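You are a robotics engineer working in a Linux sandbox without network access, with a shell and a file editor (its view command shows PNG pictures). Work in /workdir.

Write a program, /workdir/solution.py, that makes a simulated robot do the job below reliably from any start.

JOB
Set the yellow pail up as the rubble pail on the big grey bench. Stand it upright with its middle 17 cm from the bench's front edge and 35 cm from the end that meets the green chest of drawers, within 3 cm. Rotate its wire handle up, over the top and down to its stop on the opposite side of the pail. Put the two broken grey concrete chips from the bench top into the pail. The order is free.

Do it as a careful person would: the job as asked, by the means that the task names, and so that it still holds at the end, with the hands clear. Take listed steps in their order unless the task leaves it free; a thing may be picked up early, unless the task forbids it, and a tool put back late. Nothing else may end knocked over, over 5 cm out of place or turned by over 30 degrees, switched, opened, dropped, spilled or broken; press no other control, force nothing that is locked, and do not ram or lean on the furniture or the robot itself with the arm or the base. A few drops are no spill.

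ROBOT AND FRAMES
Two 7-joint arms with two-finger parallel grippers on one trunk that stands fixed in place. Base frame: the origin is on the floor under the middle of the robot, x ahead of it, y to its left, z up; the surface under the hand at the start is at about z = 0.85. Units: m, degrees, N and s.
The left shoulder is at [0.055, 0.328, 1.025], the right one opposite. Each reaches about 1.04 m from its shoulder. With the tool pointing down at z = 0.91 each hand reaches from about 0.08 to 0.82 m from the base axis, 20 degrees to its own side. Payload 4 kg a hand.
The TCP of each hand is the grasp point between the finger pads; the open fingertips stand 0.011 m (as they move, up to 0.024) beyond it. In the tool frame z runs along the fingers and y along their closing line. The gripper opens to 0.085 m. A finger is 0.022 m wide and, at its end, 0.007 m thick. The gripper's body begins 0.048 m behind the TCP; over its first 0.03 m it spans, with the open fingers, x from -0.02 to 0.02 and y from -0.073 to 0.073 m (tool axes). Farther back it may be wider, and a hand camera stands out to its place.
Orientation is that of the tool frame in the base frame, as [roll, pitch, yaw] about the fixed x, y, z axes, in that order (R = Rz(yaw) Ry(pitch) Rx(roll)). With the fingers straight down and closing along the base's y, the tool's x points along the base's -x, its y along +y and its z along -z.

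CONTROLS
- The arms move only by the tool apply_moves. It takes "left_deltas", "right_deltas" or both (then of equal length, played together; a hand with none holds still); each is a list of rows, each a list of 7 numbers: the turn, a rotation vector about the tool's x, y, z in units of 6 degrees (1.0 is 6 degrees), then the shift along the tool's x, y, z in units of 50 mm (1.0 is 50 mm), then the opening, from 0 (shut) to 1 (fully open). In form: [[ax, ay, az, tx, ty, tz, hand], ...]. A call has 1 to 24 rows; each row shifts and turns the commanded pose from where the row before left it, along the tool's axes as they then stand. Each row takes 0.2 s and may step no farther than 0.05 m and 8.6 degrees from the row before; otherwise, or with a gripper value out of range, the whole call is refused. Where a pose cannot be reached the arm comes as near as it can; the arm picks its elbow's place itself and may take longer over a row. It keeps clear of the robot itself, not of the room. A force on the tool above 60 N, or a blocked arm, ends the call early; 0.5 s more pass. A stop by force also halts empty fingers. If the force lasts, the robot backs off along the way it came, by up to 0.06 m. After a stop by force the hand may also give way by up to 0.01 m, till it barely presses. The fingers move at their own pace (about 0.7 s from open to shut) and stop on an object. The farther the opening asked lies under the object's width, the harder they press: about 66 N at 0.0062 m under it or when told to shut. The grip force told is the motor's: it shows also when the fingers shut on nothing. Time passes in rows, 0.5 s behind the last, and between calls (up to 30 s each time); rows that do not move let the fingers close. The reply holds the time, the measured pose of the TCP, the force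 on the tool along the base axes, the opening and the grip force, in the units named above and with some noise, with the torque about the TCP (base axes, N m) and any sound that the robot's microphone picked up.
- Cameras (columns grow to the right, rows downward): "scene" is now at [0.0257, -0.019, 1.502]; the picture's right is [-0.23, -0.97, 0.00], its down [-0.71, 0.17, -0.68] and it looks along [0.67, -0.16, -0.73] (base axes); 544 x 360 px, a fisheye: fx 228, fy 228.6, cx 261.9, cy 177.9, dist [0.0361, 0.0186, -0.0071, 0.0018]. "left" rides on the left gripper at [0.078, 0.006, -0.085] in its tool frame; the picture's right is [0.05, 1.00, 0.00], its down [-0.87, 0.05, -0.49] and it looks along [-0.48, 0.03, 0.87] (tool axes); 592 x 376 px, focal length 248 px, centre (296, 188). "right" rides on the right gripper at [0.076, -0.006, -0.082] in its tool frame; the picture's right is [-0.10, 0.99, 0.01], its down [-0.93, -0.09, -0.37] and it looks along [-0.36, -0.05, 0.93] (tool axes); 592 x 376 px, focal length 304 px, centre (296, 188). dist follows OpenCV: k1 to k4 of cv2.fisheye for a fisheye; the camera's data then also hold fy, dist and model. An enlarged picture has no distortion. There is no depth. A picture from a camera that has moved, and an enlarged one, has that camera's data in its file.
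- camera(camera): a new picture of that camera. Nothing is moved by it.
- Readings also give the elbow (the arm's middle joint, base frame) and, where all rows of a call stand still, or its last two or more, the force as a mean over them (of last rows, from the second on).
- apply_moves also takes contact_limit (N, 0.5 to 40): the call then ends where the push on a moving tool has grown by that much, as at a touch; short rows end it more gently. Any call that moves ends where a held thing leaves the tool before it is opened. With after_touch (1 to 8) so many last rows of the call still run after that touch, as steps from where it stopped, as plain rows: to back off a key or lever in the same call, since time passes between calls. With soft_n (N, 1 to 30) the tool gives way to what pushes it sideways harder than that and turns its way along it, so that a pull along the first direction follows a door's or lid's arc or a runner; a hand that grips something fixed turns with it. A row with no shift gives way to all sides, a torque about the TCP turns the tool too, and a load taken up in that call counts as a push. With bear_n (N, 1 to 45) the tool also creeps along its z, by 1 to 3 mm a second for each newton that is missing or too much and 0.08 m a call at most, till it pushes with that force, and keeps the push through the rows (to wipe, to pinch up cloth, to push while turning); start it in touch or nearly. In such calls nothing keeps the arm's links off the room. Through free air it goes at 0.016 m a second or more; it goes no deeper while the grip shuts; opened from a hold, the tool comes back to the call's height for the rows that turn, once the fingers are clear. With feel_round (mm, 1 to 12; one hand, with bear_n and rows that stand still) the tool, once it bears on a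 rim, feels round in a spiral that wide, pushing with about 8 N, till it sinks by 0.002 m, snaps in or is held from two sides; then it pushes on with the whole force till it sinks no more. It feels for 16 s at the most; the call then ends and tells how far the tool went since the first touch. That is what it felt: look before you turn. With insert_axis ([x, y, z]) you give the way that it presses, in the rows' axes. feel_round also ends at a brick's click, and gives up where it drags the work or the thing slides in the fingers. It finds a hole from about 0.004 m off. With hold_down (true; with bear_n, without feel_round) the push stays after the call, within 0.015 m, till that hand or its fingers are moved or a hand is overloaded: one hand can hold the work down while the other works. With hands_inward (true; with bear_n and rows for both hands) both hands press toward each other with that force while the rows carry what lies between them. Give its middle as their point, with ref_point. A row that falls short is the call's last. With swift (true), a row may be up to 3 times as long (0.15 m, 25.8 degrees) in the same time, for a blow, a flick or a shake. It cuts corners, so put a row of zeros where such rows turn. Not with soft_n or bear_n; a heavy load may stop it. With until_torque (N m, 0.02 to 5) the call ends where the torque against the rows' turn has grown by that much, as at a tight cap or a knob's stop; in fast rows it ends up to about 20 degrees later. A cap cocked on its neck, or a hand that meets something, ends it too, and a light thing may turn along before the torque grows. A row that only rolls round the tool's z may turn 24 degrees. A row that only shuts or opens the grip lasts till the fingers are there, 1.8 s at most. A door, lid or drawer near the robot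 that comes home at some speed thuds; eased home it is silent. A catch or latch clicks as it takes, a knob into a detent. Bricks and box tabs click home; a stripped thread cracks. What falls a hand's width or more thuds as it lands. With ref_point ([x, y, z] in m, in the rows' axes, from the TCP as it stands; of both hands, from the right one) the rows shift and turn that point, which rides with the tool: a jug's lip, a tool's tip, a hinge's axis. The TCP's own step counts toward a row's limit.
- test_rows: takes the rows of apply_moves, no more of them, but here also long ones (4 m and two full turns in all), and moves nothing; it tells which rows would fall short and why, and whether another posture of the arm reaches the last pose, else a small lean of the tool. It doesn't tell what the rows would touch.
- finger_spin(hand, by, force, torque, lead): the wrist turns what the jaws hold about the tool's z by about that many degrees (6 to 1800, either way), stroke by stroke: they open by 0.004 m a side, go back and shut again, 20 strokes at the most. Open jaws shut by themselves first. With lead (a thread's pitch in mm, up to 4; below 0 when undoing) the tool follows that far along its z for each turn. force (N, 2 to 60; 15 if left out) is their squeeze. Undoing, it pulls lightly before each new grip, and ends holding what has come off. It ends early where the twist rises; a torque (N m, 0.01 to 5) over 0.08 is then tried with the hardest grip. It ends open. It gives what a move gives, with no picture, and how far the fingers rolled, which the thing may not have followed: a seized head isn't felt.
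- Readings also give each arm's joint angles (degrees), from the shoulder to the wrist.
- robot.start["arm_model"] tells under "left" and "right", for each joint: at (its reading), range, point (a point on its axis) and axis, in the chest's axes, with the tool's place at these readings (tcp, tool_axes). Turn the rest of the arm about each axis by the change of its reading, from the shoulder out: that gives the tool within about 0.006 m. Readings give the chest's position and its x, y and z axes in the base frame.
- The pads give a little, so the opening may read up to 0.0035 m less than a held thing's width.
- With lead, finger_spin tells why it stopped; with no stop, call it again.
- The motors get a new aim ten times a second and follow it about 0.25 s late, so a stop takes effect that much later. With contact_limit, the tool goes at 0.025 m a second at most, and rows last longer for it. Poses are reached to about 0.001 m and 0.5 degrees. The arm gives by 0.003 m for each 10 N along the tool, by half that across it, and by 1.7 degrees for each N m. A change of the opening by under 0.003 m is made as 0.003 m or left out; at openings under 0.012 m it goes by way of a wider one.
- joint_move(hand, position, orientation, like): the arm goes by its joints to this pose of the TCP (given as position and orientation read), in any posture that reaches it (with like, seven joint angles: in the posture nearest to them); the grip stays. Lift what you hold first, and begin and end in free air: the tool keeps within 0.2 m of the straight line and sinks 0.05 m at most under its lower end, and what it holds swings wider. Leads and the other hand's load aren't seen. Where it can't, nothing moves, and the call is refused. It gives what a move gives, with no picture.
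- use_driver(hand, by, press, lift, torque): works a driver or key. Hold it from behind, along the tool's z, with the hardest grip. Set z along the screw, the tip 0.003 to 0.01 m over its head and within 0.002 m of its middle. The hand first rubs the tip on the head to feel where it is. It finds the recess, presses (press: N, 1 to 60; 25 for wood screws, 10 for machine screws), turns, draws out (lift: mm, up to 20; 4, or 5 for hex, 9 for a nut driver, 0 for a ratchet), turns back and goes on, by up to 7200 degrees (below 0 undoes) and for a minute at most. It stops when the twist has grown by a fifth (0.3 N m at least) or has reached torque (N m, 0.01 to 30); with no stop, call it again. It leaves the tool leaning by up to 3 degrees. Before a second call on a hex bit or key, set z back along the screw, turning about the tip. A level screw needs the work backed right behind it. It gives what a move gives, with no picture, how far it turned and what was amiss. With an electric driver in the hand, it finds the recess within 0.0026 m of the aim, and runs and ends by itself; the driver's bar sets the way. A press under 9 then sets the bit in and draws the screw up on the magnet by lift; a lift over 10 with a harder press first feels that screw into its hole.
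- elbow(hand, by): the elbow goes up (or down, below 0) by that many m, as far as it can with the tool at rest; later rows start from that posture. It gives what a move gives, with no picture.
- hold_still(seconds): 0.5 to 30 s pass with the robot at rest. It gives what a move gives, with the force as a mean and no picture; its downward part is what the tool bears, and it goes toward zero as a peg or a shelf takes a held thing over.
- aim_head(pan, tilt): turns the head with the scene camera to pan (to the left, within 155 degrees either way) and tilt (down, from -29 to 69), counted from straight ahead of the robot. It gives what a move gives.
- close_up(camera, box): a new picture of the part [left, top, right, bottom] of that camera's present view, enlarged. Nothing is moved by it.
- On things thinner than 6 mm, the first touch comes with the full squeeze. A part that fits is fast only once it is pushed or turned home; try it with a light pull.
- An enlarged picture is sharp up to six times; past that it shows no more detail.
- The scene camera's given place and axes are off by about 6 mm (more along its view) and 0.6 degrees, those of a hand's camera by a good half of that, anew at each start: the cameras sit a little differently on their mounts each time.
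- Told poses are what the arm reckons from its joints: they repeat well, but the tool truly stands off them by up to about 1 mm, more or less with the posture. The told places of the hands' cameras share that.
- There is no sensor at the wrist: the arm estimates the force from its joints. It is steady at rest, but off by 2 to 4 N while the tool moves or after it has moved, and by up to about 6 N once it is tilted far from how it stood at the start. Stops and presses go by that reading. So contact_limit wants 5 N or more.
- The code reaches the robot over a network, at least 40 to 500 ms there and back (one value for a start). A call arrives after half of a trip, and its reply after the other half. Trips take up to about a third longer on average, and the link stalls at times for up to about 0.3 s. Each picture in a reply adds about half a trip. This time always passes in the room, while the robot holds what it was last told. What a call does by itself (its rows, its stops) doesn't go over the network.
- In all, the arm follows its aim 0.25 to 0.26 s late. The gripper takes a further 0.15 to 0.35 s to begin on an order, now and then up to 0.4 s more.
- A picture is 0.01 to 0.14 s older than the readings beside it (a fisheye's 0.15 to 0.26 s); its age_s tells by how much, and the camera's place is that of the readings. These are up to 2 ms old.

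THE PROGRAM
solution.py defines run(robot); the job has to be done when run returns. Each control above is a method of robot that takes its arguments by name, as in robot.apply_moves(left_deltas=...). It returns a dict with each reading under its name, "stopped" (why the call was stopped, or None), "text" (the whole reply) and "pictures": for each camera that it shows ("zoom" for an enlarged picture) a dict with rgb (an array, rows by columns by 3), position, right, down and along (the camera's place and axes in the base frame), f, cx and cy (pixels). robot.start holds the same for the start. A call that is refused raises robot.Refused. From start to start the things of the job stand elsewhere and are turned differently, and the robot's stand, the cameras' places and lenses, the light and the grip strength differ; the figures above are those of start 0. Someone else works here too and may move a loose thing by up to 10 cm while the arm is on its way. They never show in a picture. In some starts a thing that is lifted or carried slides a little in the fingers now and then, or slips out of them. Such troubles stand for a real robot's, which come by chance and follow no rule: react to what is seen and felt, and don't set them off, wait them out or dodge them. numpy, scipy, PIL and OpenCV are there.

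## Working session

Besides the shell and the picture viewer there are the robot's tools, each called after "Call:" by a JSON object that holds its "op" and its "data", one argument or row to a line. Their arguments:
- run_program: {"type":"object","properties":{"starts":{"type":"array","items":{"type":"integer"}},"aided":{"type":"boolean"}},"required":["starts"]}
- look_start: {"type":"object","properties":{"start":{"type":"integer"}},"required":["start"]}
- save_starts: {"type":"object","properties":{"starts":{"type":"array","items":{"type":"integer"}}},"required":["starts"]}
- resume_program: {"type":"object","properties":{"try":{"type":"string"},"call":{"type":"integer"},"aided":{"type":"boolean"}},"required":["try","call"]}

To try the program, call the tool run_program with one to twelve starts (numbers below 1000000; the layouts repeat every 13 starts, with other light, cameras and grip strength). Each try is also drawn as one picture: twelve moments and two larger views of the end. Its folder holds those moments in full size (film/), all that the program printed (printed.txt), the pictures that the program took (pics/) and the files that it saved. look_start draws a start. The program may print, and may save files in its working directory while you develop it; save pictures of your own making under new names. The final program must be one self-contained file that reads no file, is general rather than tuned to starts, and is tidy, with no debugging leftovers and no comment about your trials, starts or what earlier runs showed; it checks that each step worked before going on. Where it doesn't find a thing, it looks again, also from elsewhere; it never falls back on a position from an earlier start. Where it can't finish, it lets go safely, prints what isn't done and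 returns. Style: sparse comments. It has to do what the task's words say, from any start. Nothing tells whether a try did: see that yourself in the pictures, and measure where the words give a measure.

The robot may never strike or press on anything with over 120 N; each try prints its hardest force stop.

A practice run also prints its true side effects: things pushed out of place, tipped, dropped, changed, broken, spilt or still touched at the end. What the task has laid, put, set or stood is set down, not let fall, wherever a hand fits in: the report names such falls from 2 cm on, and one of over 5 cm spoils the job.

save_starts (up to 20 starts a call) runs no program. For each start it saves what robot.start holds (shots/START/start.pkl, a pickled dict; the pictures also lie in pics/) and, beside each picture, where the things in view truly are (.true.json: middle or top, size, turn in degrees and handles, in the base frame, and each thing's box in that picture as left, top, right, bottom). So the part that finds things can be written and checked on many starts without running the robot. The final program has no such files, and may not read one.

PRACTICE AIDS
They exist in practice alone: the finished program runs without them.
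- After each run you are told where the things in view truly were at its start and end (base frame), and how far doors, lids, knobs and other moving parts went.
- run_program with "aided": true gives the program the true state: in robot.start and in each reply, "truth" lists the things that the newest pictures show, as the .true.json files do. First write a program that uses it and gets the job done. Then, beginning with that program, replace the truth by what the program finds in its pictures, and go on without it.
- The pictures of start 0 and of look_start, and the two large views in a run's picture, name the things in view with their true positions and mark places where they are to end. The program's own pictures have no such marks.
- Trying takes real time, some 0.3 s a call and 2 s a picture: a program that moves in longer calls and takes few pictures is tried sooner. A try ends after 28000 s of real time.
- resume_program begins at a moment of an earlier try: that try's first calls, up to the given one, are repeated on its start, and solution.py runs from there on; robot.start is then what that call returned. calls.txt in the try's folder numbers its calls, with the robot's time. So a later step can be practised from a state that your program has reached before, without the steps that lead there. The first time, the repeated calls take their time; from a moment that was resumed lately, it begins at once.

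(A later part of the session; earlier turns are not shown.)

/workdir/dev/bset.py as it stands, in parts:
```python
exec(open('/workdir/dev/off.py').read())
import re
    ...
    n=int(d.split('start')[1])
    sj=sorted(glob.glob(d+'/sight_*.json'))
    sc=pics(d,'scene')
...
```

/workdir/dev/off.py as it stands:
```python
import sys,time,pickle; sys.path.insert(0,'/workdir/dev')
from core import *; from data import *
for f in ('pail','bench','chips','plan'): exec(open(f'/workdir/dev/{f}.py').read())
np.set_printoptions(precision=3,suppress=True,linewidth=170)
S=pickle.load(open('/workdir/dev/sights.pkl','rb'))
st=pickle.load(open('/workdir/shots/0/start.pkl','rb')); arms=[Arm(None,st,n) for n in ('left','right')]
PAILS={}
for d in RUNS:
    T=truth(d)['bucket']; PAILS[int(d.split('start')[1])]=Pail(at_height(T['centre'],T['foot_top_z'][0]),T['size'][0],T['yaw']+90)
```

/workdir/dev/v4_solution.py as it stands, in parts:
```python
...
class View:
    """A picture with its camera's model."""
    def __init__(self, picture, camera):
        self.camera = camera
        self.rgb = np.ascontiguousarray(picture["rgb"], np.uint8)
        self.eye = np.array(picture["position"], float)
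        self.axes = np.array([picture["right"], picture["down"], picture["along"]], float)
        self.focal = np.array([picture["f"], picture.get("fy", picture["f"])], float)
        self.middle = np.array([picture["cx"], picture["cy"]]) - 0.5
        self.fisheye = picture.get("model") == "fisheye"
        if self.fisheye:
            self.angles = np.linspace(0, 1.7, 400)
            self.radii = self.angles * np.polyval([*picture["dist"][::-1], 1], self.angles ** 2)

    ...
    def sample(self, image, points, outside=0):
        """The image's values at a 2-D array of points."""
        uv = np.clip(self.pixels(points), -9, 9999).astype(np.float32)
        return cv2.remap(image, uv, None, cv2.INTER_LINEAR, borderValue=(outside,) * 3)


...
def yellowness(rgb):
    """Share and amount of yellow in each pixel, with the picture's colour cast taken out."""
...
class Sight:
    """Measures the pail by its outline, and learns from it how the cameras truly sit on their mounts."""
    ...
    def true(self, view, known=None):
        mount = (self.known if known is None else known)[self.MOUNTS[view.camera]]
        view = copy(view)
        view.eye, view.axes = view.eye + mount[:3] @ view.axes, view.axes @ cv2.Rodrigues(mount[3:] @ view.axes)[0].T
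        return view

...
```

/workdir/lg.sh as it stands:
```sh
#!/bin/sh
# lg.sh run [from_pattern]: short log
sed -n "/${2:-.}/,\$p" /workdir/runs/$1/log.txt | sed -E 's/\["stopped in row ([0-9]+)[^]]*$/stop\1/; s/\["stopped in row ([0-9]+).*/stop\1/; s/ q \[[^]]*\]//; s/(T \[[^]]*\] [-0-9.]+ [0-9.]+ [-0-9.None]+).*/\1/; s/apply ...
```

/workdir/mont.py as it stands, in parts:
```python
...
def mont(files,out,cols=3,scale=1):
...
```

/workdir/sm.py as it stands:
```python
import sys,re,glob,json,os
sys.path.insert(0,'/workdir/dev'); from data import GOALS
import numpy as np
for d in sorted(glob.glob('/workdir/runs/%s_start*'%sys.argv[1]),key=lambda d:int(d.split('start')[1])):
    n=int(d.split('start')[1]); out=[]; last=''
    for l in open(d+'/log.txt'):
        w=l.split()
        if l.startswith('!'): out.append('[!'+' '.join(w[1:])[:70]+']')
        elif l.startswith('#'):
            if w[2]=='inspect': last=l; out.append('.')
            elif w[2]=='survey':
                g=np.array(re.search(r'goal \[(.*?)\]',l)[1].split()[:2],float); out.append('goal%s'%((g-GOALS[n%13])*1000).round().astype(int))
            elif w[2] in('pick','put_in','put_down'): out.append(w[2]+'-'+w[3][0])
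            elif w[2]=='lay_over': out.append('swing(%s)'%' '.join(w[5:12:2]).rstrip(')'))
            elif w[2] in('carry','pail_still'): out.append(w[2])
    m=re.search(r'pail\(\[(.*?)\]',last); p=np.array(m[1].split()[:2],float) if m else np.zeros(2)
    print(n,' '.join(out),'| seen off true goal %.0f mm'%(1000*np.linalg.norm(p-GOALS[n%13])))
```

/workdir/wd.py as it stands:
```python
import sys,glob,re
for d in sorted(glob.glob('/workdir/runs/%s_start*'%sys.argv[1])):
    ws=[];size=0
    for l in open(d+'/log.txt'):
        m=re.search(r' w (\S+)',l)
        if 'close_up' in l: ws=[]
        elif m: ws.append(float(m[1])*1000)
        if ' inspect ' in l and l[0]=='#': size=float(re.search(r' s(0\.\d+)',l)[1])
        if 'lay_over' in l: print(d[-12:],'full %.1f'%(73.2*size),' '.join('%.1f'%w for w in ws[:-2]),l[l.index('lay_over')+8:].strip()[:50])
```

Call:
{"op": "run_program", "data": {
  "starts": [300,301,302,303,304,305,306,307,308,309,310,311]
}}

```text
start 300: the program ran to its end; ended at 409 s after 172 calls; force stops 0; side effects: none; picture: runs/024_start300/film.png
truly, at the start (base frame, m): bucket middle [0.649, -0.175, 0.981], turned -15.0 degrees; second bucket handle middle [0.615, -0.303, 1.087], turned to 93.0 degrees (shut 93.0, open -93.0); concrete chip middle [0.829, 0.058, 0.862], turned -108.0 degrees; concrete chip middle [0.674, -0.006, 0.861], turned 11.0 degrees; probe thermometer middle [0.513, -0.592, 0.858], turned -141.0 degrees; rebound hammer plunger middle [0.697, 0.362, 0.874], slid to -0.0 (shut 0.0, open 0.06); mould of fresh concrete middle [0.839, -0.462, 0.905], turned -83.0 degrees
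truly, at the end (base frame, m): bucket middle [0.563, 0.31, 0.981], turned 7.0 degrees; main bench top [0.865, -0.263, 0.848], turned -85.0 degrees; second bucket handle middle [0.548, 0.442, 1.087], turned to -93.0 degrees (shut 93.0, open -93.0); concrete chip middle [0.581, 0.336, 0.866], turned 76.0 degrees; concrete chip middle [0.532, 0.29, 0.865], turned 83.0 degrees
truly, parts that move: second bucket handle turns from 93 (shut) to -93 (open) degrees: 93 at the start, -93 to 93 on the way, -93 at the end; rebound hammer plunger slides from 0 (shut) to 60 (open) mm: -0 at the start, -0 to -0 on the way, -0 at the end; ultrasonic pulse tester sliding probe slides from 0 (shut) to 46 (open) mm: 0 at the start, 0 to 0 on the way, 0 at the end; bench scale tare button slides from 0 (shut) to 2 (open) mm: -0 at the start, -0 to -0 on the way, -0 at the end; cube height gauge jaw slides from 0 (shut) to 80 (open) mm: 0.3 at the start, 0.3 to 0.3 on the way, 0.3 at the end; ultrasonic pulse tester pulse button slides from 0 (shut) to 4 (open) mm: -0 at the start, -0 to -0 on the way, -0 at the end
The pail stands in its place, with its handle laid over and both chips in it.

start 301: the program ran to its end; ended at 548 s after 217 calls; force stops 0; side effects: none; picture: runs/024_start301/film.png
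truly, at the start (base frame, m): bucket middle [0.501, -0.317, 0.987], turned 176.0 degrees; second bucket handle middle [0.511, -0.176, 1.1], turned to 93.0 degrees (shut 93.0, open -93.0); concrete chip middle [0.661, -0.131, 0.857], turned 178.0 degrees; rebound hammer plunger middle [0.681, 0.352, 0.871], slid to -0.0 (shut 0.0, open 0.06); probe thermometer middle [0.381, -0.728, 0.856], turned -123.0 degrees
truly, at the end (base frame, m): bucket middle [0.587, 0.217, 0.987], turned 174.0 degrees; main bench top [0.779, -0.389, 0.846], turned -94.0 degrees; second bucket handle middle [0.572, 0.076, 1.1], turned to -93.0 degrees (shut 93.0, open -93.0); concrete chip middle [0.594, 0.193, 0.862], turned 93.0 degrees; concrete chip middle [0.558, 0.22, 0.861], turned -172.0 degrees
truly, parts that move: second bucket handle turns from 93 (shut) to -93 (open) degrees: 93 at the start, -93 to 93 on the way, -93 at the end; rebound hammer plunger slides from 0 (shut) to 60 (open) mm: -0 at the start, -0 to -0 on the way, -0 at the end; ultrasonic pulse tester sliding probe slides from 0 (shut) to 46 (open) mm: 0 at the start, 0 to 0 on the way, 0 at the end; bench scale tare button slides from 0 (shut) to 2 (open) mm: -0 at the start, -0 to -0 on the way, -0 at the end; cube height gauge jaw slides from 0 (shut) to 80 (open) mm: 0.3 at the start, 0.3 to 0.3 on the way, 0.3 at the end
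The pail stands in its place, with its handle laid over and both chips in it.

start 302: the program ran to its end; ended at 611 s after 240 calls; force stops 0; side effects: none; picture: runs/024_start302/film.png
truly, at the start (base frame, m): bucket middle [0.613, -0.282, 0.986], turned -177.0 degrees; main bench top [0.905, -0.317, 0.848], turned -86.0 degrees; second bucket handle middle [0.606, -0.144, 1.097], turned to 93.0 degrees (shut 93.0, open -93.0); concrete chip middle [0.876, -0.112, 0.861], turned -153.0 degrees; concrete chip middle [0.543, 0.062, 0.86], turned -123.0 degrees; rebound hammer plunger middle [0.726, 0.316, 0.873], slid to -0.0 (shut 0.0, open 0.06)
truly, at the end (base frame, m): bucket middle [0.603, 0.262, 0.986], turned 179.0 degrees; main bench top [0.905, -0.317, 0.848], turned -86.0 degrees; second bucket handle middle [0.602, 0.123, 1.097], turned to -93.0 degrees (shut 93.0, open -93.0); concrete chip middle [0.608, 0.231, 0.865], turned -57.0 degrees; concrete chip middle [0.575, 0.267, 0.864], turned -117.0 degrees
truly, parts that move: second bucket handle turns from 93 (shut) to -93 (open) degrees: 93 at the start, -93 to 93 on the way, -93 at the end; rebound hammer plunger slides from 0 (shut) to 60 (open) mm: -0 at the start, -0 to 4.4 on the way, -0 at the end; ultrasonic pulse tester sliding probe slides from 0 (shut) to 46 (open) mm: 0 at the start, 0 to 0 on the way, 0 at the end; bench scale tare button slides from 0 (shut) to 2 (open) mm: -0 at the start, -0 to -0 on the way, -0 at the end; cube height gauge jaw slides from 0 (shut) to 80 (open) mm: 0.3 at the start, 0.3 to 0.3 on the way, 0.3 at the end
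The pail stands in its place, with its handle laid over and both chips in it.

start 303: the program ran to its end; ended at 430 s after 172 calls; force stops 0; side effects: none; picture: runs/024_start303/film.png
truly, at the start (base frame, m): bucket middle [0.629, -0.333, 0.969], turned -85.0 degrees; second bucket handle middle [0.503, -0.345, 1.07], turned to 93.0 degrees (shut 93.0, open -93.0); concrete chip middle [0.773, 0.048, 0.856], turned -75.0 degrees; concrete chip middle [0.648, -0.066, 0.855], turned 48.0 degrees
truly, at the end (base frame, m): bucket middle [0.588, 0.254, 0.969], turned -3.0 degrees; main bench top [0.889, -0.315, 0.843], turned -85.0 degrees; second bucket handle middle [0.596, 0.38, 1.07], turned to -93.0 degrees (shut 93.0, open -93.0); concrete chip middle [0.611, 0.262, 0.86], turned 113.0 degrees; concrete chip middle [0.584, 0.23, 0.859], turned 47.0 degrees
truly, parts that move: second bucket handle turns from 93 (shut) to -93 (open) degrees: 93 at the start, -93 to 93 on the way, -93 at the end; rebound hammer plunger slides from 0 (shut) to 60 (open) mm: -0 at the start, -0 to -0 on the way, -0 at the end; ultrasonic pulse tester sliding probe slides from 0 (shut) to 46 (open) mm: 0 at the start, 0 to 0 on the way, 0 at the end; bench scale tare button slides from 0 (shut) to 2 (open) mm: -0 at the start, -0 to -0 on the way, -0 at the end; cube height gauge jaw slides from 0 (shut) to 80 (open) mm: 0.3 at the start, 0.3 to 0.3 on the way, 0.3 at the end
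The pail stands in its place, with its handle laid over and both chips in it.

start 304: the simulator could not run this start; take another

start 305: the program ran to its end; ended at 415 s after 170 calls; force stops 0; side effects: none; picture: runs/024_start305/film.png
truly, at the start (base frame, m): bucket middle [0.637, -0.221, 0.982], turned -178.0 degrees; second bucket handle middle [0.632, -0.085, 1.09], turned to 93.0 degrees (shut 93.0, open -93.0); concrete chip middle [0.831, 0.077, 0.858], turned -48.0 degrees; concrete chip middle [0.63, -0.01, 0.857], turned 8.0 degrees; probe thermometer middle [0.541, -0.592, 0.855], turned -103.0 degrees
truly, at the end (base frame, m): bucket middle [0.628, 0.297, 0.982], turned -179.0 degrees; main bench top [0.898, -0.295, 0.845], turned -87.0 degrees; second bucket handle middle [0.63, 0.16, 1.09], turned to -93.0 degrees (shut 93.0, open -93.0); concrete chip middle [0.628, 0.24, 0.862], turned 46.0 degrees; concrete chip middle [0.611, 0.296, 0.862], turned -118.0 degrees
truly, parts that move: second bucket handle turns from 93 (shut) to -93 (open) degrees: 93 at the start, -93 to 93 on the way, -93 at the end; rebound hammer plunger slides from 0 (shut) to 60 (open) mm: -0 at the start, -0 to -0 on the way, -0 at the end; ultrasonic pulse tester sliding probe slides from 0 (shut) to 46 (open) mm: 0 at the start, 0 to 0 on the way, 0 at the end; bench scale tare button slides from 0 (shut) to 2 (open) mm: -0 at the start, -0 to -0 on the way, -0 at the end; cube height gauge jaw slides from 0 (shut) to 80 (open) mm: 0.3 at the start, 0.3 to 0.3 on the way, 0.3 at the end
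The pail stands in its place, with its handle laid over and both chips in it.

start 306: the program ran to its end; ended at 511 s after 199 calls; force stops 0; side effects: none; picture: runs/024_start306/film.png
truly, at the start (base frame, m): bucket middle [0.573, -0.268, 0.986], turned 88.0 degrees; concrete chip middle [0.806, -0.114, 0.859], turned -176.0 degrees; concrete chip middle [0.487, -0.079, 0.858], turned 94.0 degrees; probe thermometer middle [0.406, -0.666, 0.856], turned -131.0 degrees
truly, at the end (base frame, m): bucket middle [0.564, 0.198, 0.986], turned 175.0 degrees; main bench top [0.79, -0.396, 0.846], turned -91.0 degrees; second bucket handle middle [0.552, 0.058, 1.098], turned to -93.0 degrees (shut 93.0, open -93.0); concrete chip middle [0.56, 0.243, 0.863], turned 119.0 degrees; concrete chip middle [0.564, 0.181, 0.863], turned 113.0 degrees
truly, parts that move: second bucket handle turns from 93 (shut) to -93 (open) degrees: 93 at the start, -93 to 93 on the way, -93 at the end; rebound hammer plunger slides from 0 (shut) to 60 (open) mm: -0 at the start, -0 to -0 on the way, -0 at the end; ultrasonic pulse tester sliding probe slides from 0 (shut) to 46 (open) mm: 0 at the start, 0 to 0 on the way, 0 at the end; bench scale tare button slides from 0 (shut) to 2 (open) mm: -0 at the start, -0 to -0 on the way, -0 at the end; cube height gauge jaw slides from 0 (shut) to 80 (open) mm: 0.3 at the start, 0.3 to 0.3 on the way, 0.3 at the end; ultrasonic pulse tester pulse button slides from 0 (shut) to 4 (open) mm: -0 at the start, -0 to -0 on the way, -0 at the end
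The pail stands in its place, with its handle laid over and both chips in it.

start 307: the program ran to its end; ended at 461 s after 188 calls; force stops 0; side effects: none; picture: runs/024_start307/film.png
truly, at the start (base frame, m): bucket middle [0.599, 0.176, 0.979], turned 109.0 degrees; concrete chip middle [0.504, 0.431, 0.857], turned -32.0 degrees; concrete chip middle [0.305, 0.307, 0.857], turned 28.0 degrees; mould oil pot middle [0.615, 0.567, 0.867], turned -59.0 degrees
truly, at the end (base frame, m): bucket middle [0.292, 0.549, 0.979], turned 179.0 degrees; main bench top [0.851, 0.245, 0.844], turned -50.0 degrees; second bucket handle middle [0.291, 0.414, 1.086], turned to -93.0 degrees (shut 93.0, open -93.0); concrete chip middle [0.278, 0.526, 0.861], turned 44.0 degrees; concrete chip middle [0.284, 0.569, 0.861], turned 29.0 degrees; rebound hammer middle [0.334, 0.829, 0.871], turned -26.0 degrees
truly, parts that move: cube height gauge jaw slides from 0 (shut) to 80 (open) mm: 0.3 at the start, 0.3 to 0.3 on the way, 0.3 at the end; second bucket handle turns from 93 (shut) to -93 (open) degrees: 93 at the start, -93 to 93 on the way, -93 at the end; rebound hammer plunger slides from 0 (shut) to 60 (open) mm: -0 at the start, -0 to -0 on the way, -0 at the end; ultrasonic pulse tester sliding probe slides from 0 (shut) to 46 (open) mm: 0 at the start, 0 to 0 on the way, 0 at the end; bench scale tare button slides from 0 (shut) to 2 (open) mm: -0 at the start, -0 to -0 on the way, -0 at the end
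The pail stands in its place, with its handle laid over and both chips in it.

start 308: the program ran to its end; ended at 404 s after 173 calls; force stops 0; side effects: none; picture: runs/024_start308/film.png
truly, at the start (base frame, m): bucket middle [0.586, -0.307, 0.967], turned -79.0 degrees; main bench top [0.849, -0.326, 0.842], turned -89.0 degrees; second bucket handle middle [0.464, -0.332, 1.066], turned to 93.0 degrees (shut 93.0, open -93.0); concrete chip middle [0.762, -0.004, 0.855], turned 79.0 degrees; concrete chip middle [0.641, -0.079, 0.854], turned -42.0 degrees; probe thermometer middle [0.53, -0.673, 0.852], turned -82.0 degrees
truly, at the end (base frame, m): bucket middle [0.593, 0.27, 0.967], turned -2.0 degrees; main bench top [0.849, -0.326, 0.842], turned -89.0 degrees; second bucket handle middle [0.599, 0.395, 1.066], turned to -93.0 degrees (shut 93.0, open -93.0); concrete chip middle [0.549, 0.279, 0.859], turned -3.0 degrees; concrete chip middle [0.59, 0.25, 0.858], turned -96.0 degrees
truly, parts that move: second bucket handle turns from 93 (shut) to -93 (open) degrees: 93 at the start, -93 to 93 on the way, -93 at the end; rebound hammer plunger slides from 0 (shut) to 60 (open) mm: -0 at the start, -0 to -0 on the way, -0 at the end; ultrasonic pulse tester sliding probe slides from 0 (shut) to 46 (open) mm: 0 at the start, 0 to 0 on the way, 0 at the end; bench scale tare button slides from 0 (shut) to 2 (open) mm: -0 at the start, -0 to -0 on the way, -0 at the end; cube height gauge jaw slides from 0 (shut) to 80 (open) mm: 0.3 at the start, 0.3 to 0.3 on the way, 0.3 at the end
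The pail stands in its place, with its handle laid over and both chips in it.

start 309: the program ran to its end; ended at 534 s after 211 calls; force stops 0; side effects: none; picture: runs/024_start309/film.png
truly, at the start (base frame, m): bucket middle [0.714, -0.25, 0.969], turned 97.0 degrees; concrete chip middle [0.634, -0.033, 0.859], turned -83.0 degrees; concrete chip middle [0.488, 0.087, 0.858], turned 92.0 degrees; probe thermometer middle [0.515, -0.688, 0.856], turned -112.0 degrees; mould of fresh concrete middle [0.817, -0.519, 0.902], turned -84.0 degrees
truly, at the end (base frame, m): bucket middle [0.606, 0.261, 0.969], turned 174.0 degrees; main bench top [0.863, -0.332, 0.846], turned -90.0 degrees; second bucket handle middle [0.594, 0.138, 1.067], turned to -93.0 degrees (shut 93.0, open -93.0); concrete chip middle [0.647, 0.284, 0.863], turned 35.0 degrees; concrete chip middle [0.625, 0.25, 0.862], turned -164.0 degrees
truly, parts that move: second bucket handle turns from 93 (shut) to -93 (open) degrees: 93 at the start, -93 to 93 on the way, -93 at the end; rebound hammer plunger slides from 0 (shut) to 60 (open) mm: -0 at the start, -0 to -0 on the way, -0 at the end; ultrasonic pulse tester sliding probe slides from 0 (shut) to 46 (open) mm: 0 at the start, 0 to 0 on the way, 0 at the end; bench scale tare button slides from 0 (shut) to 2 (open) mm: -0 at the start, -0 to -0 on the way, -0 at the end
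The pail stands in its place, with its handle laid over and both chips in it.

start 310: the program ran to its end; ended at 468 s after 184 calls; force stops 0; side effects: none; picture: runs/024_start310/film.png
truly, at the start (base frame, m): bucket middle [0.582, -0.282, 0.991], turned -156.0 degrees; second bucket handle middle [0.526, -0.153, 1.104], turned to 93.0 degrees (shut 93.0, open -93.0); concrete chip middle [0.845, -0.071, 0.862], turned -128.0 degrees; concrete chip middle [0.633, -0.085, 0.862], turned -23.0 degrees; rebound hammer plunger middle [0.633, 0.389, 0.876], slid to -0.0 (shut 0.0, open 0.06); probe thermometer middle [0.477, -0.661, 0.861], turned -113.0 degrees
truly, at the end (base frame, m): bucket middle [0.561, 0.26, 0.991], turned -179.0 degrees; main bench top [0.834, -0.327, 0.851], turned -86.0 degrees; second bucket handle middle [0.562, 0.119, 1.104], turned to -93.0 degrees (shut 93.0, open -93.0); concrete chip middle [0.569, 0.313, 0.867], turned 94.0 degrees; concrete chip middle [0.55, 0.265, 0.866], turned -179.0 degrees
truly, parts that move: second bucket handle turns from 93 (shut) to -93 (open) degrees: 93 at the start, -93 to 93 on the way, -93 at the end; rebound hammer plunger slides from 0 (shut) to 60 (open) mm: -0 at the start, -0 to -0 on the way, -0 at the end; ultrasonic pulse tester sliding probe slides from 0 (shut) to 46 (open) mm: 0 at the start, 0 to 0 on the way, 0 at the end; bench scale tare button slides from 0 (shut) to 2 (open) mm: -0 at the start, -0 to -0 on the way, -0 at the end; cube height gauge jaw slides from 0 (shut) to 80 (open) mm: 0.3 at the start, 0.3 to 0.3 on the way, 0.3 at the end; ultrasonic pulse tester pulse button slides from 0 (shut) to 4 (open) mm: -0 at the start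, -0 to -0 on the way, -0 at the end
The pail stands in its place, with its handle laid over and both chips in it.

start 311: the program ran to its end; ended at 405 s after 169 calls; force stops 0; side effects: none; picture: runs/024_start311/film.png
truly, at the start (base frame, m): bucket middle [0.525, -0.439, 0.979], turned 166.0 degrees; main bench top [0.822, -0.403, 0.84], turned -91.0 degrees; second bucket handle middle [0.559, -0.304, 1.09], turned to 93.0 degrees (shut 93.0, open -93.0); concrete chip middle [0.67, -0.013, 0.853], turned 20.0 degrees; concrete chip middle [0.609, 0.006, 0.852], turned -52.0 degrees; probe thermometer middle [0.465, -0.715, 0.85], turned -91.0 degrees
truly, at the end (base frame, m): bucket middle [0.604, 0.192, 0.979], turned 172.0 degrees; main bench top [0.822, -0.403, 0.84], turned -91.0 degrees; second bucket handle middle [0.585, 0.054, 1.09], turned to -93.0 degrees (shut 93.0, open -93.0); concrete chip middle [0.617, 0.209, 0.857], turned -148.0 degrees; concrete chip middle [0.578, 0.195, 0.856], turned -13.0 degrees
truly, parts that move: second bucket handle turns from 93 (shut) to -93 (open) degrees: 93 at the start, -93 to 93 on the way, -93 at the end; rebound hammer plunger slides from 0 (shut) to 60 (open) mm: -0 at the start, -0 to -0 on the way, -0 at the end; ultrasonic pulse tester sliding probe slides from 0 (shut) to 46 (open) mm: 0 at the start, 0 to 0 on the way, 0 at the end; bench scale tare button slides from 0 (shut) to 2 (open) mm: -0 at the start, -0 to -0 on the way, -0 at the end
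The pail stands in its place, with its handle laid over and both chips in it.
```

```bash
cd /workdir; python3 sm.py 024; python3 wd.py 024 | cut -c1-70; for n in 302 309; do ./lg.sh 024_start$n | grep '^[#!]' | grep -v 'chips_in\|pick\|put_in\|look_cl' | cut -c1-120 | tail -n +5; done
```

```text
300 . goal[-2 -6] pick-r put_in-r . carry . pick-l put_in-l . swing(52 0.0044 15 -83) . | seen off true goal 12 mm
301 . goal[ 1 -3] pick-r put_in-r . carry . pick-r put_in-r . swing(40 0.0046 11 84) . | seen off true goal 13 mm
302 . goal[-3  1] pick-r put_in-r . carry . pick-l put_in-l . carry . carry . carry . swing(48 0.0061 17 90) . | seen off true goal 23 mm
303 . goal[-5 -4] pick-r put_in-r . pick-r put_in-r . carry . swing(44 0.0042 15 -93) . | seen off true goal 13 mm
305 . goal[-3 -1] pick-r put_in-r . pick-r put_in-r . carry . swing(48 0.0060 18 91) . | seen off true goal 5 mm
306 . goal[-1 -4] pick-r put_in-r . . carry . pick-r put_in-r . swing(44 0.0061 9 86) . | seen off true goal 12 mm
307 . goal[-3  4] pick-l put_in-l . pick-l put_in-l . carry . swing(44 0.0059 11 84) . carry . | seen off true goal 13 mm
308 . goal[-1 -1] pick-r put_in-r . pick-r put_in-r . carry . swing(44 0.0056 16 -92) . | seen off true goal 4 mm
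309 . goal[-2 -2] pick-r put_in-r . pick-r put_in-r . carry . carry . carry . swing(40 0.0040 16 84) . | seen off true goal 21 mm
310 . goal[0 1] pick-r put_in-r . . carry . pick-l put_in-l . swing(48 0.0046 12 93) . | seen off true goal 10 mm
311 . goal[3 1] pick-r put_in-r . pick-r put_in-r . carry . swing(40 0.0046 11 82) . | seen off true goal 15 mm
024_start300 full 20.6 20.8 20.8 20.8 20.8 20.5 swing(left lean 52 bit
024_start301 full 21.8 22.1 22.1 22.1 21.6 21.6 swing(left lean 40 bit
024_start302 full 21.7 21.2 21.2 20.8 27.6 27.6 21.2 20.8 20.8 swing(l
024_start303 full 19.6 19.6 19.6 19.6 18.8 18.8 swing(left lean 44 bit
024_start305 full 21.2 21.1 21.1 20.9 28.1 28.1 21.1 21.1 21.1 swing(l
024_start306 full 21.7 22.0 22.0 21.6 27.7 27.7 21.6 21.6 21.6 swing(l
024_start307 full 21.0 20.8 20.8 20.0 28.0 28.0 21.2 21.2 21.2 swing(l
024_start308 full 19.3 19.7 19.7 19.2 28.1 28.1 19.2 19.2 19.2 swing(l
024_start309 full 19.1 19.1 19.1 19.1 19.1 19.1 swing(left lean 40 bit
024_start310 full 21.7 21.6 21.6 21.6 21.2 21.2 swing(left lean 48 bit
024_start311 full 21.6 21.7 21.7 21.7 21.1 21.1 swing(left lean 40 bit
# 85 choose_place [chip([ 0.873 -0.11 ] d3.4 l26 o0.008)] -> [[0.6106 0.2631 0.8473] 0.0160]
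# 99 carry right [[[ 0.6877 -0.3978  1.1048] ] [[ 0.6864 -0.3303  1.1048] ] [[ 0.685  -0.2629  1.1048] ] [[ 0.6836 -0.19
# 114 inspect pail([0.5959 0.2553 0.8472] s0.2965 yaw-178.0) side 180 in [[-0.027  0.004]] off 0.0285
# 146 inspect pail([0.5961 0.2553 0.8472] s0.2965 yaw-177.0) side 180 in [[ 0.006 -0.031] [-0.027  0.002]] off 0.0284
# 146 choose_place [] -> [[0.6106 0.2631 0.8473] 0.0160]
# 161 carry left [[[0.4802 0.18   1.1001] ] [[0.4813 0.1821 1.1001] ] [[0.4824 0.1842 1.1001] ] [[0.4835 0.1863 1.1001] 
# 168 inspect pail([0.6017 0.2593 0.8473] s0.2965 yaw179.2) side 180 in [[ 0.004 -0.03 ] [-0.027  0.004]] off 0.0216
# 168 choose_place [] -> [[0.6106 0.2631 0.8473] 0.0160]
# 183 carry left [[[0.4811 0.192  1.1001] ] [[0.4821 0.1926 1.1001] ] [[0.4831 0.1932 1.1001] ] [[0.4842 0.1938 1.1001] 
# 189 inspect pail([0.5854 0.2529 0.8473] s0.2965 yaw179.2) side 180 in [[ 0.    -0.032] [-0.029  0.004]] off 0.0392
# 189 choose_place [] -> [[0.6106 0.2631 0.8473] 0.0160]
# 204 carry left [[[0.4647 0.1855 1.1001] ] [[0.4678 0.1869 1.1001] ] [[0.4709 0.1884 1.1001] ] [[0.4739 0.1898 1.1001] 
# 210 inspect pail([0.6035 0.2597 0.8473] s0.2965 yaw179.7) side 180 in [[ 0.001 -0.031] [-0.029  0.003]] off 0.0198
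# 234 lay_over swing(left lean 48 bite 0.0061 ease 17 side 90) -> None
# 240 inspect pail([0.6026 0.2624 0.8473] s0.2965 yaw-179.6) side 0 in [[ 0.002 -0.032] [-0.029  0.004]] off 0.0199
# end cpu 34
# 106 inspect pail([ 0.713  -0.2508  0.8456] s0.2603 yaw98.1) side 180 in [[ 0.009 -0.018] [-0.028 -0.001]] off 0.5247
# 112 choose_place [] -> [[0.622  0.266  0.8454] 0.0160]
# 127 carry right [[[ 0.6381 -0.1553  1.0665] ] [[ 0.6121 -0.1043  1.0665] ] [[ 0.5885 -0.0555  1.0665] ] [[ 0.5677 -0.0
# 141 inspect pail([0.5985 0.255  0.8454] s0.2605 yaw173.6) side 180 in [[-0.    -0.021] [0.02 0.01]] off 0.0260
# 141 choose_place [] -> [[0.622  0.266  0.8454] 0.0160]
# 156 carry left [[[0.4872 0.2064 1.0641] ] [[0.4902 0.2078 1.0641] ] [[0.4931 0.2092 1.0641] ] [[0.496  0.2106 1.0641] 
# 162 inspect pail([0.6005 0.2581 0.8454] s0.2605 yaw174.1) side 180 in [[ 0.007 -0.018] [0.027 0.013]] off 0.0229
# 162 choose_place [] -> [[0.622  0.266  0.8454] 0.0160]
# 177 carry left [[[0.4897 0.2086 1.0641] ] [[0.4923 0.2097 1.0641] ] [[0.4949 0.2108 1.0641] ] [[0.4976 0.2119 1.0641] 
# 183 inspect pail([0.6038 0.26   0.8454] s0.2604 yaw174.2) side 180 in [[ 0.018 -0.013] [0.04  0.019]] off 0.0191
# 204 lay_over swing(left lean 40 bite 0.0040 ease 16 side 84) -> None
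# 211 inspect pail([0.6051 0.2598 0.8454] s0.2602 yaw175.4) side 0 in [[ 0.017 -0.012] [0.041 0.021]] off 0.0180
# end cpu 27
```

```bash
cd /workdir && cat > cy.py <<'EOF'
import sys,glob,re,numpy as np
for d in sorted(glob.glob('/workdir/runs/%s_start*'%sys.argv[1])):
    rows=[];pend=None
    for l in open(d+'/log.txt'):
        m=re.search(r'\[(.*?)\] F \[(.*?)\] w (\S+)',l)
        if 'close_up' in l and not pend: rows=[]
        elif m and not pend: rows.append((np.array(m[1].split(','),float),float(m[2].split(',')[2]),float(m[3]),'STOP' in l))
        if l[0]=='#' and ' choose_place' in l: aim=np.array(l.split('-> [[')[1].split()[:2],float)
        if l[0] in '#!' and ' carry ' in l and len(rows)>3: pend=rows
        if l[0]=='#' and ' inspect ' in l:
            p=np.array(re.search(r'pail\(\[(.*?)\]',l)[1].split()[:2],float)
            if pend:
                if np.linalg.norm(p-aim)>.2: aim=last
                t=pend[-3]; o=t[0][:2]-aim; o/=np.linalg.norm(o)
                print(d[-12:],'w %.1f>%.1f>%.1f>%.1f'%tuple(1000*pend[k][2] for k in (0,1,-4,-3)),'Fz lift %.1f'%(pend[1][1]-pend[0][1]),'land dz %.1f %s'%(1000*(t[0][2]-pend[0][0][2]),'stop' if t[3] else '    '),'toward hand %.0f side %.0f'%(1000*(p-aim)@o,1000*(p-aim)@[o[1],-o[0]]))
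                pend=None
            last=p
EOF
python3 cy.py '02[34]'; ./lg.sh 024_start309 | sed -n '/^# 141 choose/,/^# 156/p' | grep -v cu | cut -c1-110
```

```text
023_start200 w 6.8>6.8>7.2>6.8 Fz lift -5.0 land dz 0.1      toward hand -1 side -2
023_start201 w 8.0>8.0>8.0>8.0 Fz lift -7.0 land dz 1.1      toward hand -0 side 2
023_start202 w 7.1>6.7>6.7>6.7 Fz lift -2.3 land dz 0.5      toward hand 1 side -2
023_start203 w 7.2>7.2>7.2>7.2 Fz lift -6.0 land dz 0.1      toward hand 2 side -4
023_start203 w 7.2>7.2>7.5>7.2 Fz lift -6.8 land dz -0.4      toward hand 0 side 12
023_start204 w 8.9>8.9>8.9>8.9 Fz lift -3.6 land dz 0.2      toward hand 1 side -4
023_start205 w 7.6>7.2>7.2>7.2 Fz lift -5.0 land dz 0.5      toward hand 2 side -1
023_start206 w 7.2>7.5>7.5>7.5 Fz lift -4.7 land dz 0.1      toward hand 2 side -9
023_start207 w 7.3>7.3>7.3>7.3 Fz lift -5.5 land dz 0.8      toward hand 1 side -11
023_start208 w 9.0>8.0>8.0>8.0 Fz lift -5.9 land dz 1.0      toward hand 0 side -0
023_start209 w 8.1>8.1>8.1>8.1 Fz lift -4.7 land dz -0.1      toward hand 0 side 8
023_start210 w 7.3>7.6>7.6>7.6 Fz lift -6.1 land dz -0.2      toward hand -0 side -10
023_start211 w 10.8>9.7>9.9>9.7 Fz lift -4.3 land dz 7.9      toward hand 8 side 5
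024_start300 w 7.3>7.3>7.6>7.6 Fz lift -5.7 land dz 0.1      toward hand 3 side 9
024_start301 w 7.2>7.2>7.7>7.7 Fz lift -6.7 land dz -0.2      toward hand -2 side -11
024_start302 w 10.8>10.4>10.0>10.0 Fz lift -5.9 land dz 7.7 stop toward hand 0 side 17
024_start302 w 7.2>7.2>7.2>7.2 Fz lift -7.6 land dz 1.2      toward hand 10 side 1
024_start302 w 7.2>7.2>7.2>7.2 Fz lift -8.3 land dz 3.4 stop toward hand 27 side 3
024_start302 w 7.2>7.2>7.2>7.2 Fz lift -5.2 land dz 0.1      toward hand 8 side 0
024_start303 w 8.0>7.6>7.6>7.6 Fz lift -5.2 land dz 1.2      toward hand 2 side -2
024_start305 w 7.9>7.9>8.4>7.9 Fz lift -6.1 land dz 7.0 stop toward hand -2 side 2
024_start306 w 7.2>7.2>7.6>7.6 Fz lift -6.0 land dz 0.9      toward hand 2 side -5
024_start307 w 6.8>6.8>7.2>7.2 Fz lift -5.8 land dz 0.2 stop toward hand 0 side -4
024_start307 w 7.2>7.2>7.2>7.2 Fz lift -6.7 land dz -0.2      toward hand 1 side 10
024_start308 w 8.9>8.9>8.9>8.9 Fz lift -4.7 land dz 0.5 stop toward hand 0 side -1
024_start309 w 8.1>7.5>7.5>7.5 Fz lift -5.3 land dz 0.1      toward hand 26 side -1
024_start309 w 6.1>6.1>6.1>6.1 Fz lift -8.4 land dz -0.4 stop toward hand 23 side 1
024_start309 w 6.1>6.1>6.1>6.1 Fz lift -8.0 land dz -0.6      toward hand 19 side 2
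024_start310 w 9.2>9.2>9.2>9.2 Fz lift -4.2 land dz -0.7      toward hand -3 side 1
024_start311 w 7.1>7.1>7.1>7.1 Fz lift -6.1 land dz -0.3      toward hand 3 side -14
# 141 choose_place [] -> [[0.622  0.266  0.8454] 0.0160]
  142 373.9 l [0.4791 0.3509 1.1732] F [-1.7 1.8 -0.1] w 0.0603  
  143 376.0 l [0.4679 0.198 1.1622] F [-1.2 1.9 -0.1] w 0.0603  
  147 383.8 l [0.4882 0.207 1.0637] F [-1.2 0.1 1.6] w 0.0603  
  151 389.5 l [0.4881 0.2064 1.0649] F [-1.6 0.8 3.5] w 0.0061  
  152 391.1 l [0.4872 0.2071 1.0793] F [-0.7 1.2 -4.9] w 0.0061  
  153 393.4 l [0.5099 0.2175 1.0804] F [-1.7 -0.5 -4.5] w 0.0061  
  154 396.4 l [0.5101 0.2171 1.0645] F [-0.4 1.1 -0.4] w 0.0061 stop9
  155 399.7 l [0.5112 0.2174 1.0648] F [-1.6 0.4 1.4] w 0.0603  
  156 402.3 l [0.4909 0.209 1.1619] F [-1.1 1.3 -0.4] w 0.0603  
# 156 carry left [[[0.4872 0.2064 1.0641] ] [[0.4902 0.2078 1.0641] ] [[0.4931 0.2092 1.0641] ] [[0.496  0.210
```

```bash
cd /workdir && for r in 023_start211 024_start302; do sed -n '/choose_place/,/ carry /p' runs/$r/log.txt | grep -v close_up | sed -n '2,9p' | cut -c1-230; done; sed -n '/choose_place/,/ carry /p' runs/024_start305/log.txt | grep -v close_up | sed -n '5,8p' | cut -c1-200
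```

```text
  84 214.1 apply r [0.6619, -0.43, 1.1963] F [-0.1, -0.7, -0.8] w 0.0601 q [-40, 36, -32, 44, -16, 87, 44]  
  88 222.7 apply r [0.6887, -0.3957, 1.1028] F [0.0, -2.7, -0.9] w 0.0601 q [-38, 38, -32, 60, -15, 70, 47]  
  92 228.5 apply r [0.689, -0.3955, 1.1027] F [-0.1, -2.2, 0.7] w 0.0108 q [-38, 38, -32, 59, -16, 71, 47]  
  93 230.2 apply r [0.689, -0.398, 1.1207] F [0.0, -0.8, -3.6] w 0.0097 q [-37, 37, -32, 57, -15, 72, 47]  
  94 235.7 apply r [0.6638, 0.1364, 1.1182] F [-2.0, -2.4, -4.5] w 0.0099 q [32, 39, -12, 49, 8, 55, -21]  
  95 238.0 apply r [0.6648, 0.1348, 1.1106] F [-1.5, -5.0, 0.9] w 0.0097 q [30, 39, -13, 52, 7, 52, -21]  
  96 242.0 apply r [0.6651, 0.1351, 1.1101] F [-0.1, -1.6, -1.3] w 0.0605 q [30, 39, -13, 52, 7, 52, -20]  
  97 245.4 apply r [0.634, 0.1134, 1.1896] F [0.2, -1.9, -0.2] w 0.0605 q [32, 33, -12, 47, 7, 62, -22]  
  86 223.4 apply r [0.6606, -0.4299, 1.1952] F [0.8, -0.5, 0.4] w 0.06 q [-39, 36, -32, 45, -15, 86, 43]  
  90 231.3 apply r [0.6873, -0.3963, 1.105] F [0.8, 0.1, 2.0] w 0.06 q [-38, 37, -32, 60, -16, 70, 46]  
  94 236.7 apply r [0.6866, -0.3967, 1.1057] F [1.3, -0.2, 3.0] w 0.0108 q [-38, 38, -32, 60, -16, 71, 46]  
  95 238.2 apply r [0.6879, -0.3974, 1.1196] F [1.3, -1.6, -2.9] w 0.0104 q [-38, 36, -32, 59, -15, 71, 46]  
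  96 243.7 apply r [0.6722, 0.1408, 1.1208] F [-3.9, -6.6, 2.9] w 0.01 q [29, 43, -16, 42, 6, 60, -13]  
  97 246.5 apply r [0.6718, 0.1427, 1.1134] F [-0.7, -1.6, 0.3] w 0.01 q [28, 42, -17, 45, 5, 57, -12] ["stopped in row 9 (right hand): the force on the tool changed by as much as was asked; the commanded pose now lies on the row'
  98 250.4 apply r [0.6738, 0.1411, 1.1133] F [1.3, -1.5, 1.1] w 0.0604 q [27, 42, -17, 45, 5, 57, -12]  
  99 253.3 apply r [0.6486, 0.113, 1.198] F [2.2, -1.1, 0.1] w 0.0604 q [27, 38, -18, 38, 4, 69, -12]  
  125 312.9 apply l [0.5227, -0.2947, 1.0955] F [0.8, 1.1, -1.6] w 0.0079 q [46, 44, -31, 48, 40, 58, -11]  
  126 314.6 apply l [0.524, -0.2943, 1.1101] F [0.6, 0.4, -7.7] w 0.0079 q [46, 45, -32, 44, 38, 62, -9]  
  127 321.2 apply l [0.5072, 0.2217, 1.1203] F [1.0, 2.0, -6.3] w 0.0084 q [-68, 4, -67, 103, -28, 49, 78]  
  128 324.3 apply l [0.5078, 0.221, 1.1025] F [3.0, 1.7, -4.7] w 0.0079 q [-67, 4, -68, 107, -29, 44, 81] ["stopped in row 12 (left hand): the force on the tool changed by as much as was asked; the co
```

View /workdir/runs/024_start302/film.png

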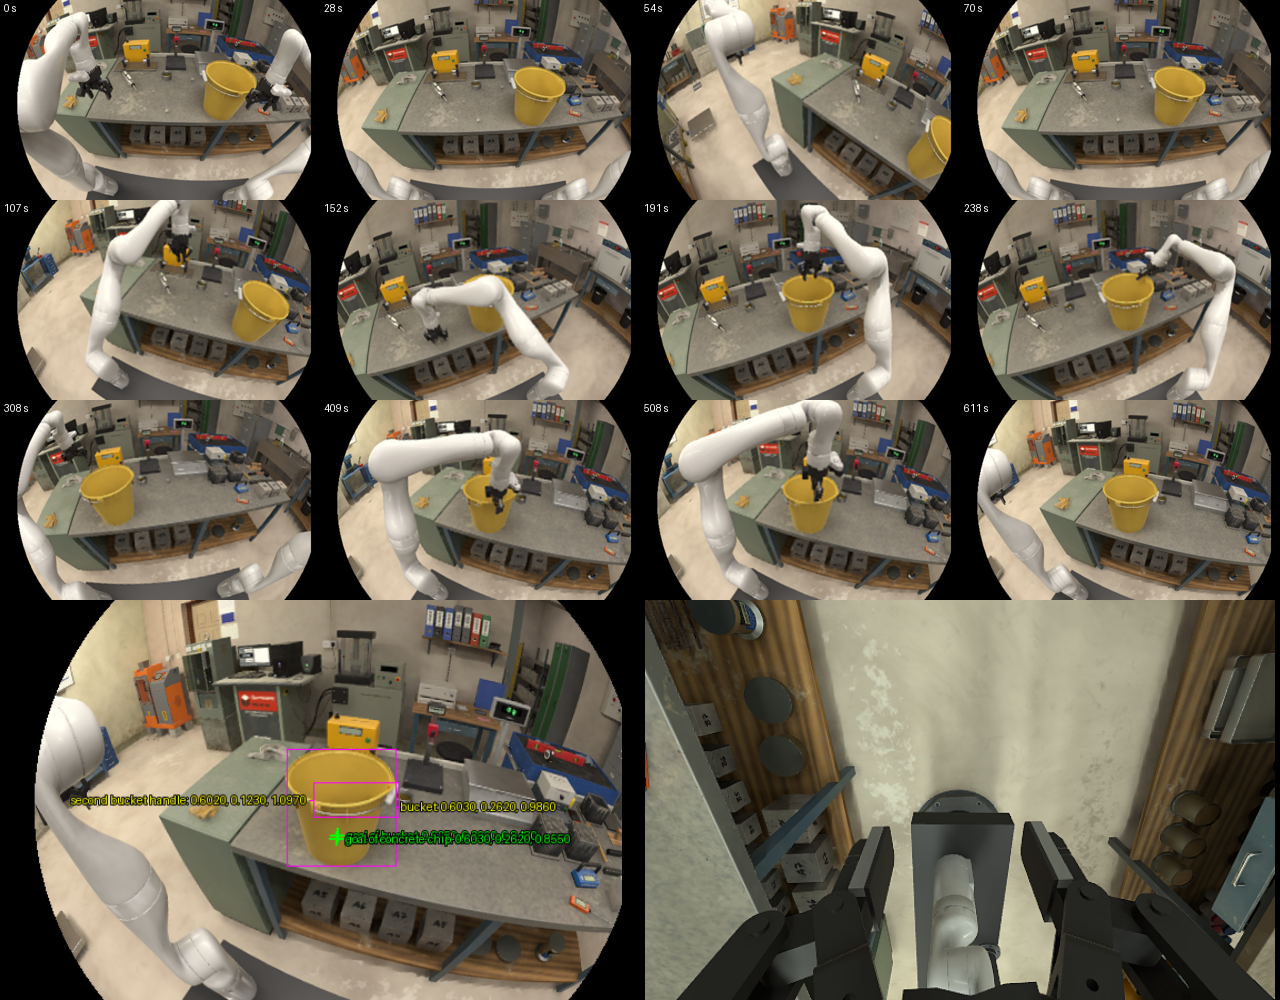

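```bash
cd /workdir && export OMP_NUM_THREADS=1 && cat > /tmp/h.py <<'EOF'
exec(open('/workdir/dev/off.py').read())
d='/workdir/runs/'+sys.argv[1]; n=int(d.split('start')[1])
s=Sight(); s.known=np.array(json.load(open(sorted(glob.glob(d+'/sight_*'))[-1]))['known'])
g=np.r_[GOALS[n%13],s.level+.027]
X,Y=np.meshgrid(np.arange(.42,-.05,-.002),np.arange(.35,-.12,-.002),indexing='ij'); P=g+np.dstack([X,Y,0*X])
ims=[]
for f in sorted(glob.glob(d+'/pics/*.png')):
    cam=f.split('_')[-1][:-4]; p=pic(f)
    if cam=='zoom':
        if p['position'][0]>.1: continue
        cam='scene'
    v=s.true(View(p,cam)); im=v.sample(v.rgb,P)
    vis=((yellowness(im)[0]<.3)&(im.max(2)>5))[70:170,70:160].mean()
    if vis>.3 and (cam!='scene' or len(ims)<1 and 'zoom' in f) and int(f.split('/')[-1][:3])>30:
        im=im[...,::-1].copy(); cv2.circle(im,(175,210),57,(0,255,0)); cv2.putText(im,f.split('/')[-1],(3,12),0,.4,(0,0,255)); im[::50,::4]=255; im[::4,::50]=255; ims.append(im)
sys.path.insert(0,'/workdir'); from mont import mont
mont(ims[:10],'/workdir/v/b3.png',5,1.2)
EOF
python3 /tmp/h.py 024_start302; python3 - <<'EOF'
import json,glob
for f in glob.glob('/workdir/shots/3/pics/*scene.true.json'):
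    T=json.load(open(f))
    for t in (T if isinstance(T,list) else T.get('things',T)):
        if any(k in t['name'] for k in ('hammer','tester')): print({k:t[k] for k in t if k in('name','centre','size','yaw')})
EOF
```

```text
{'name': 'rebound hammer plunger', 'centre': [0.726, 0.316, 0.873]}
```

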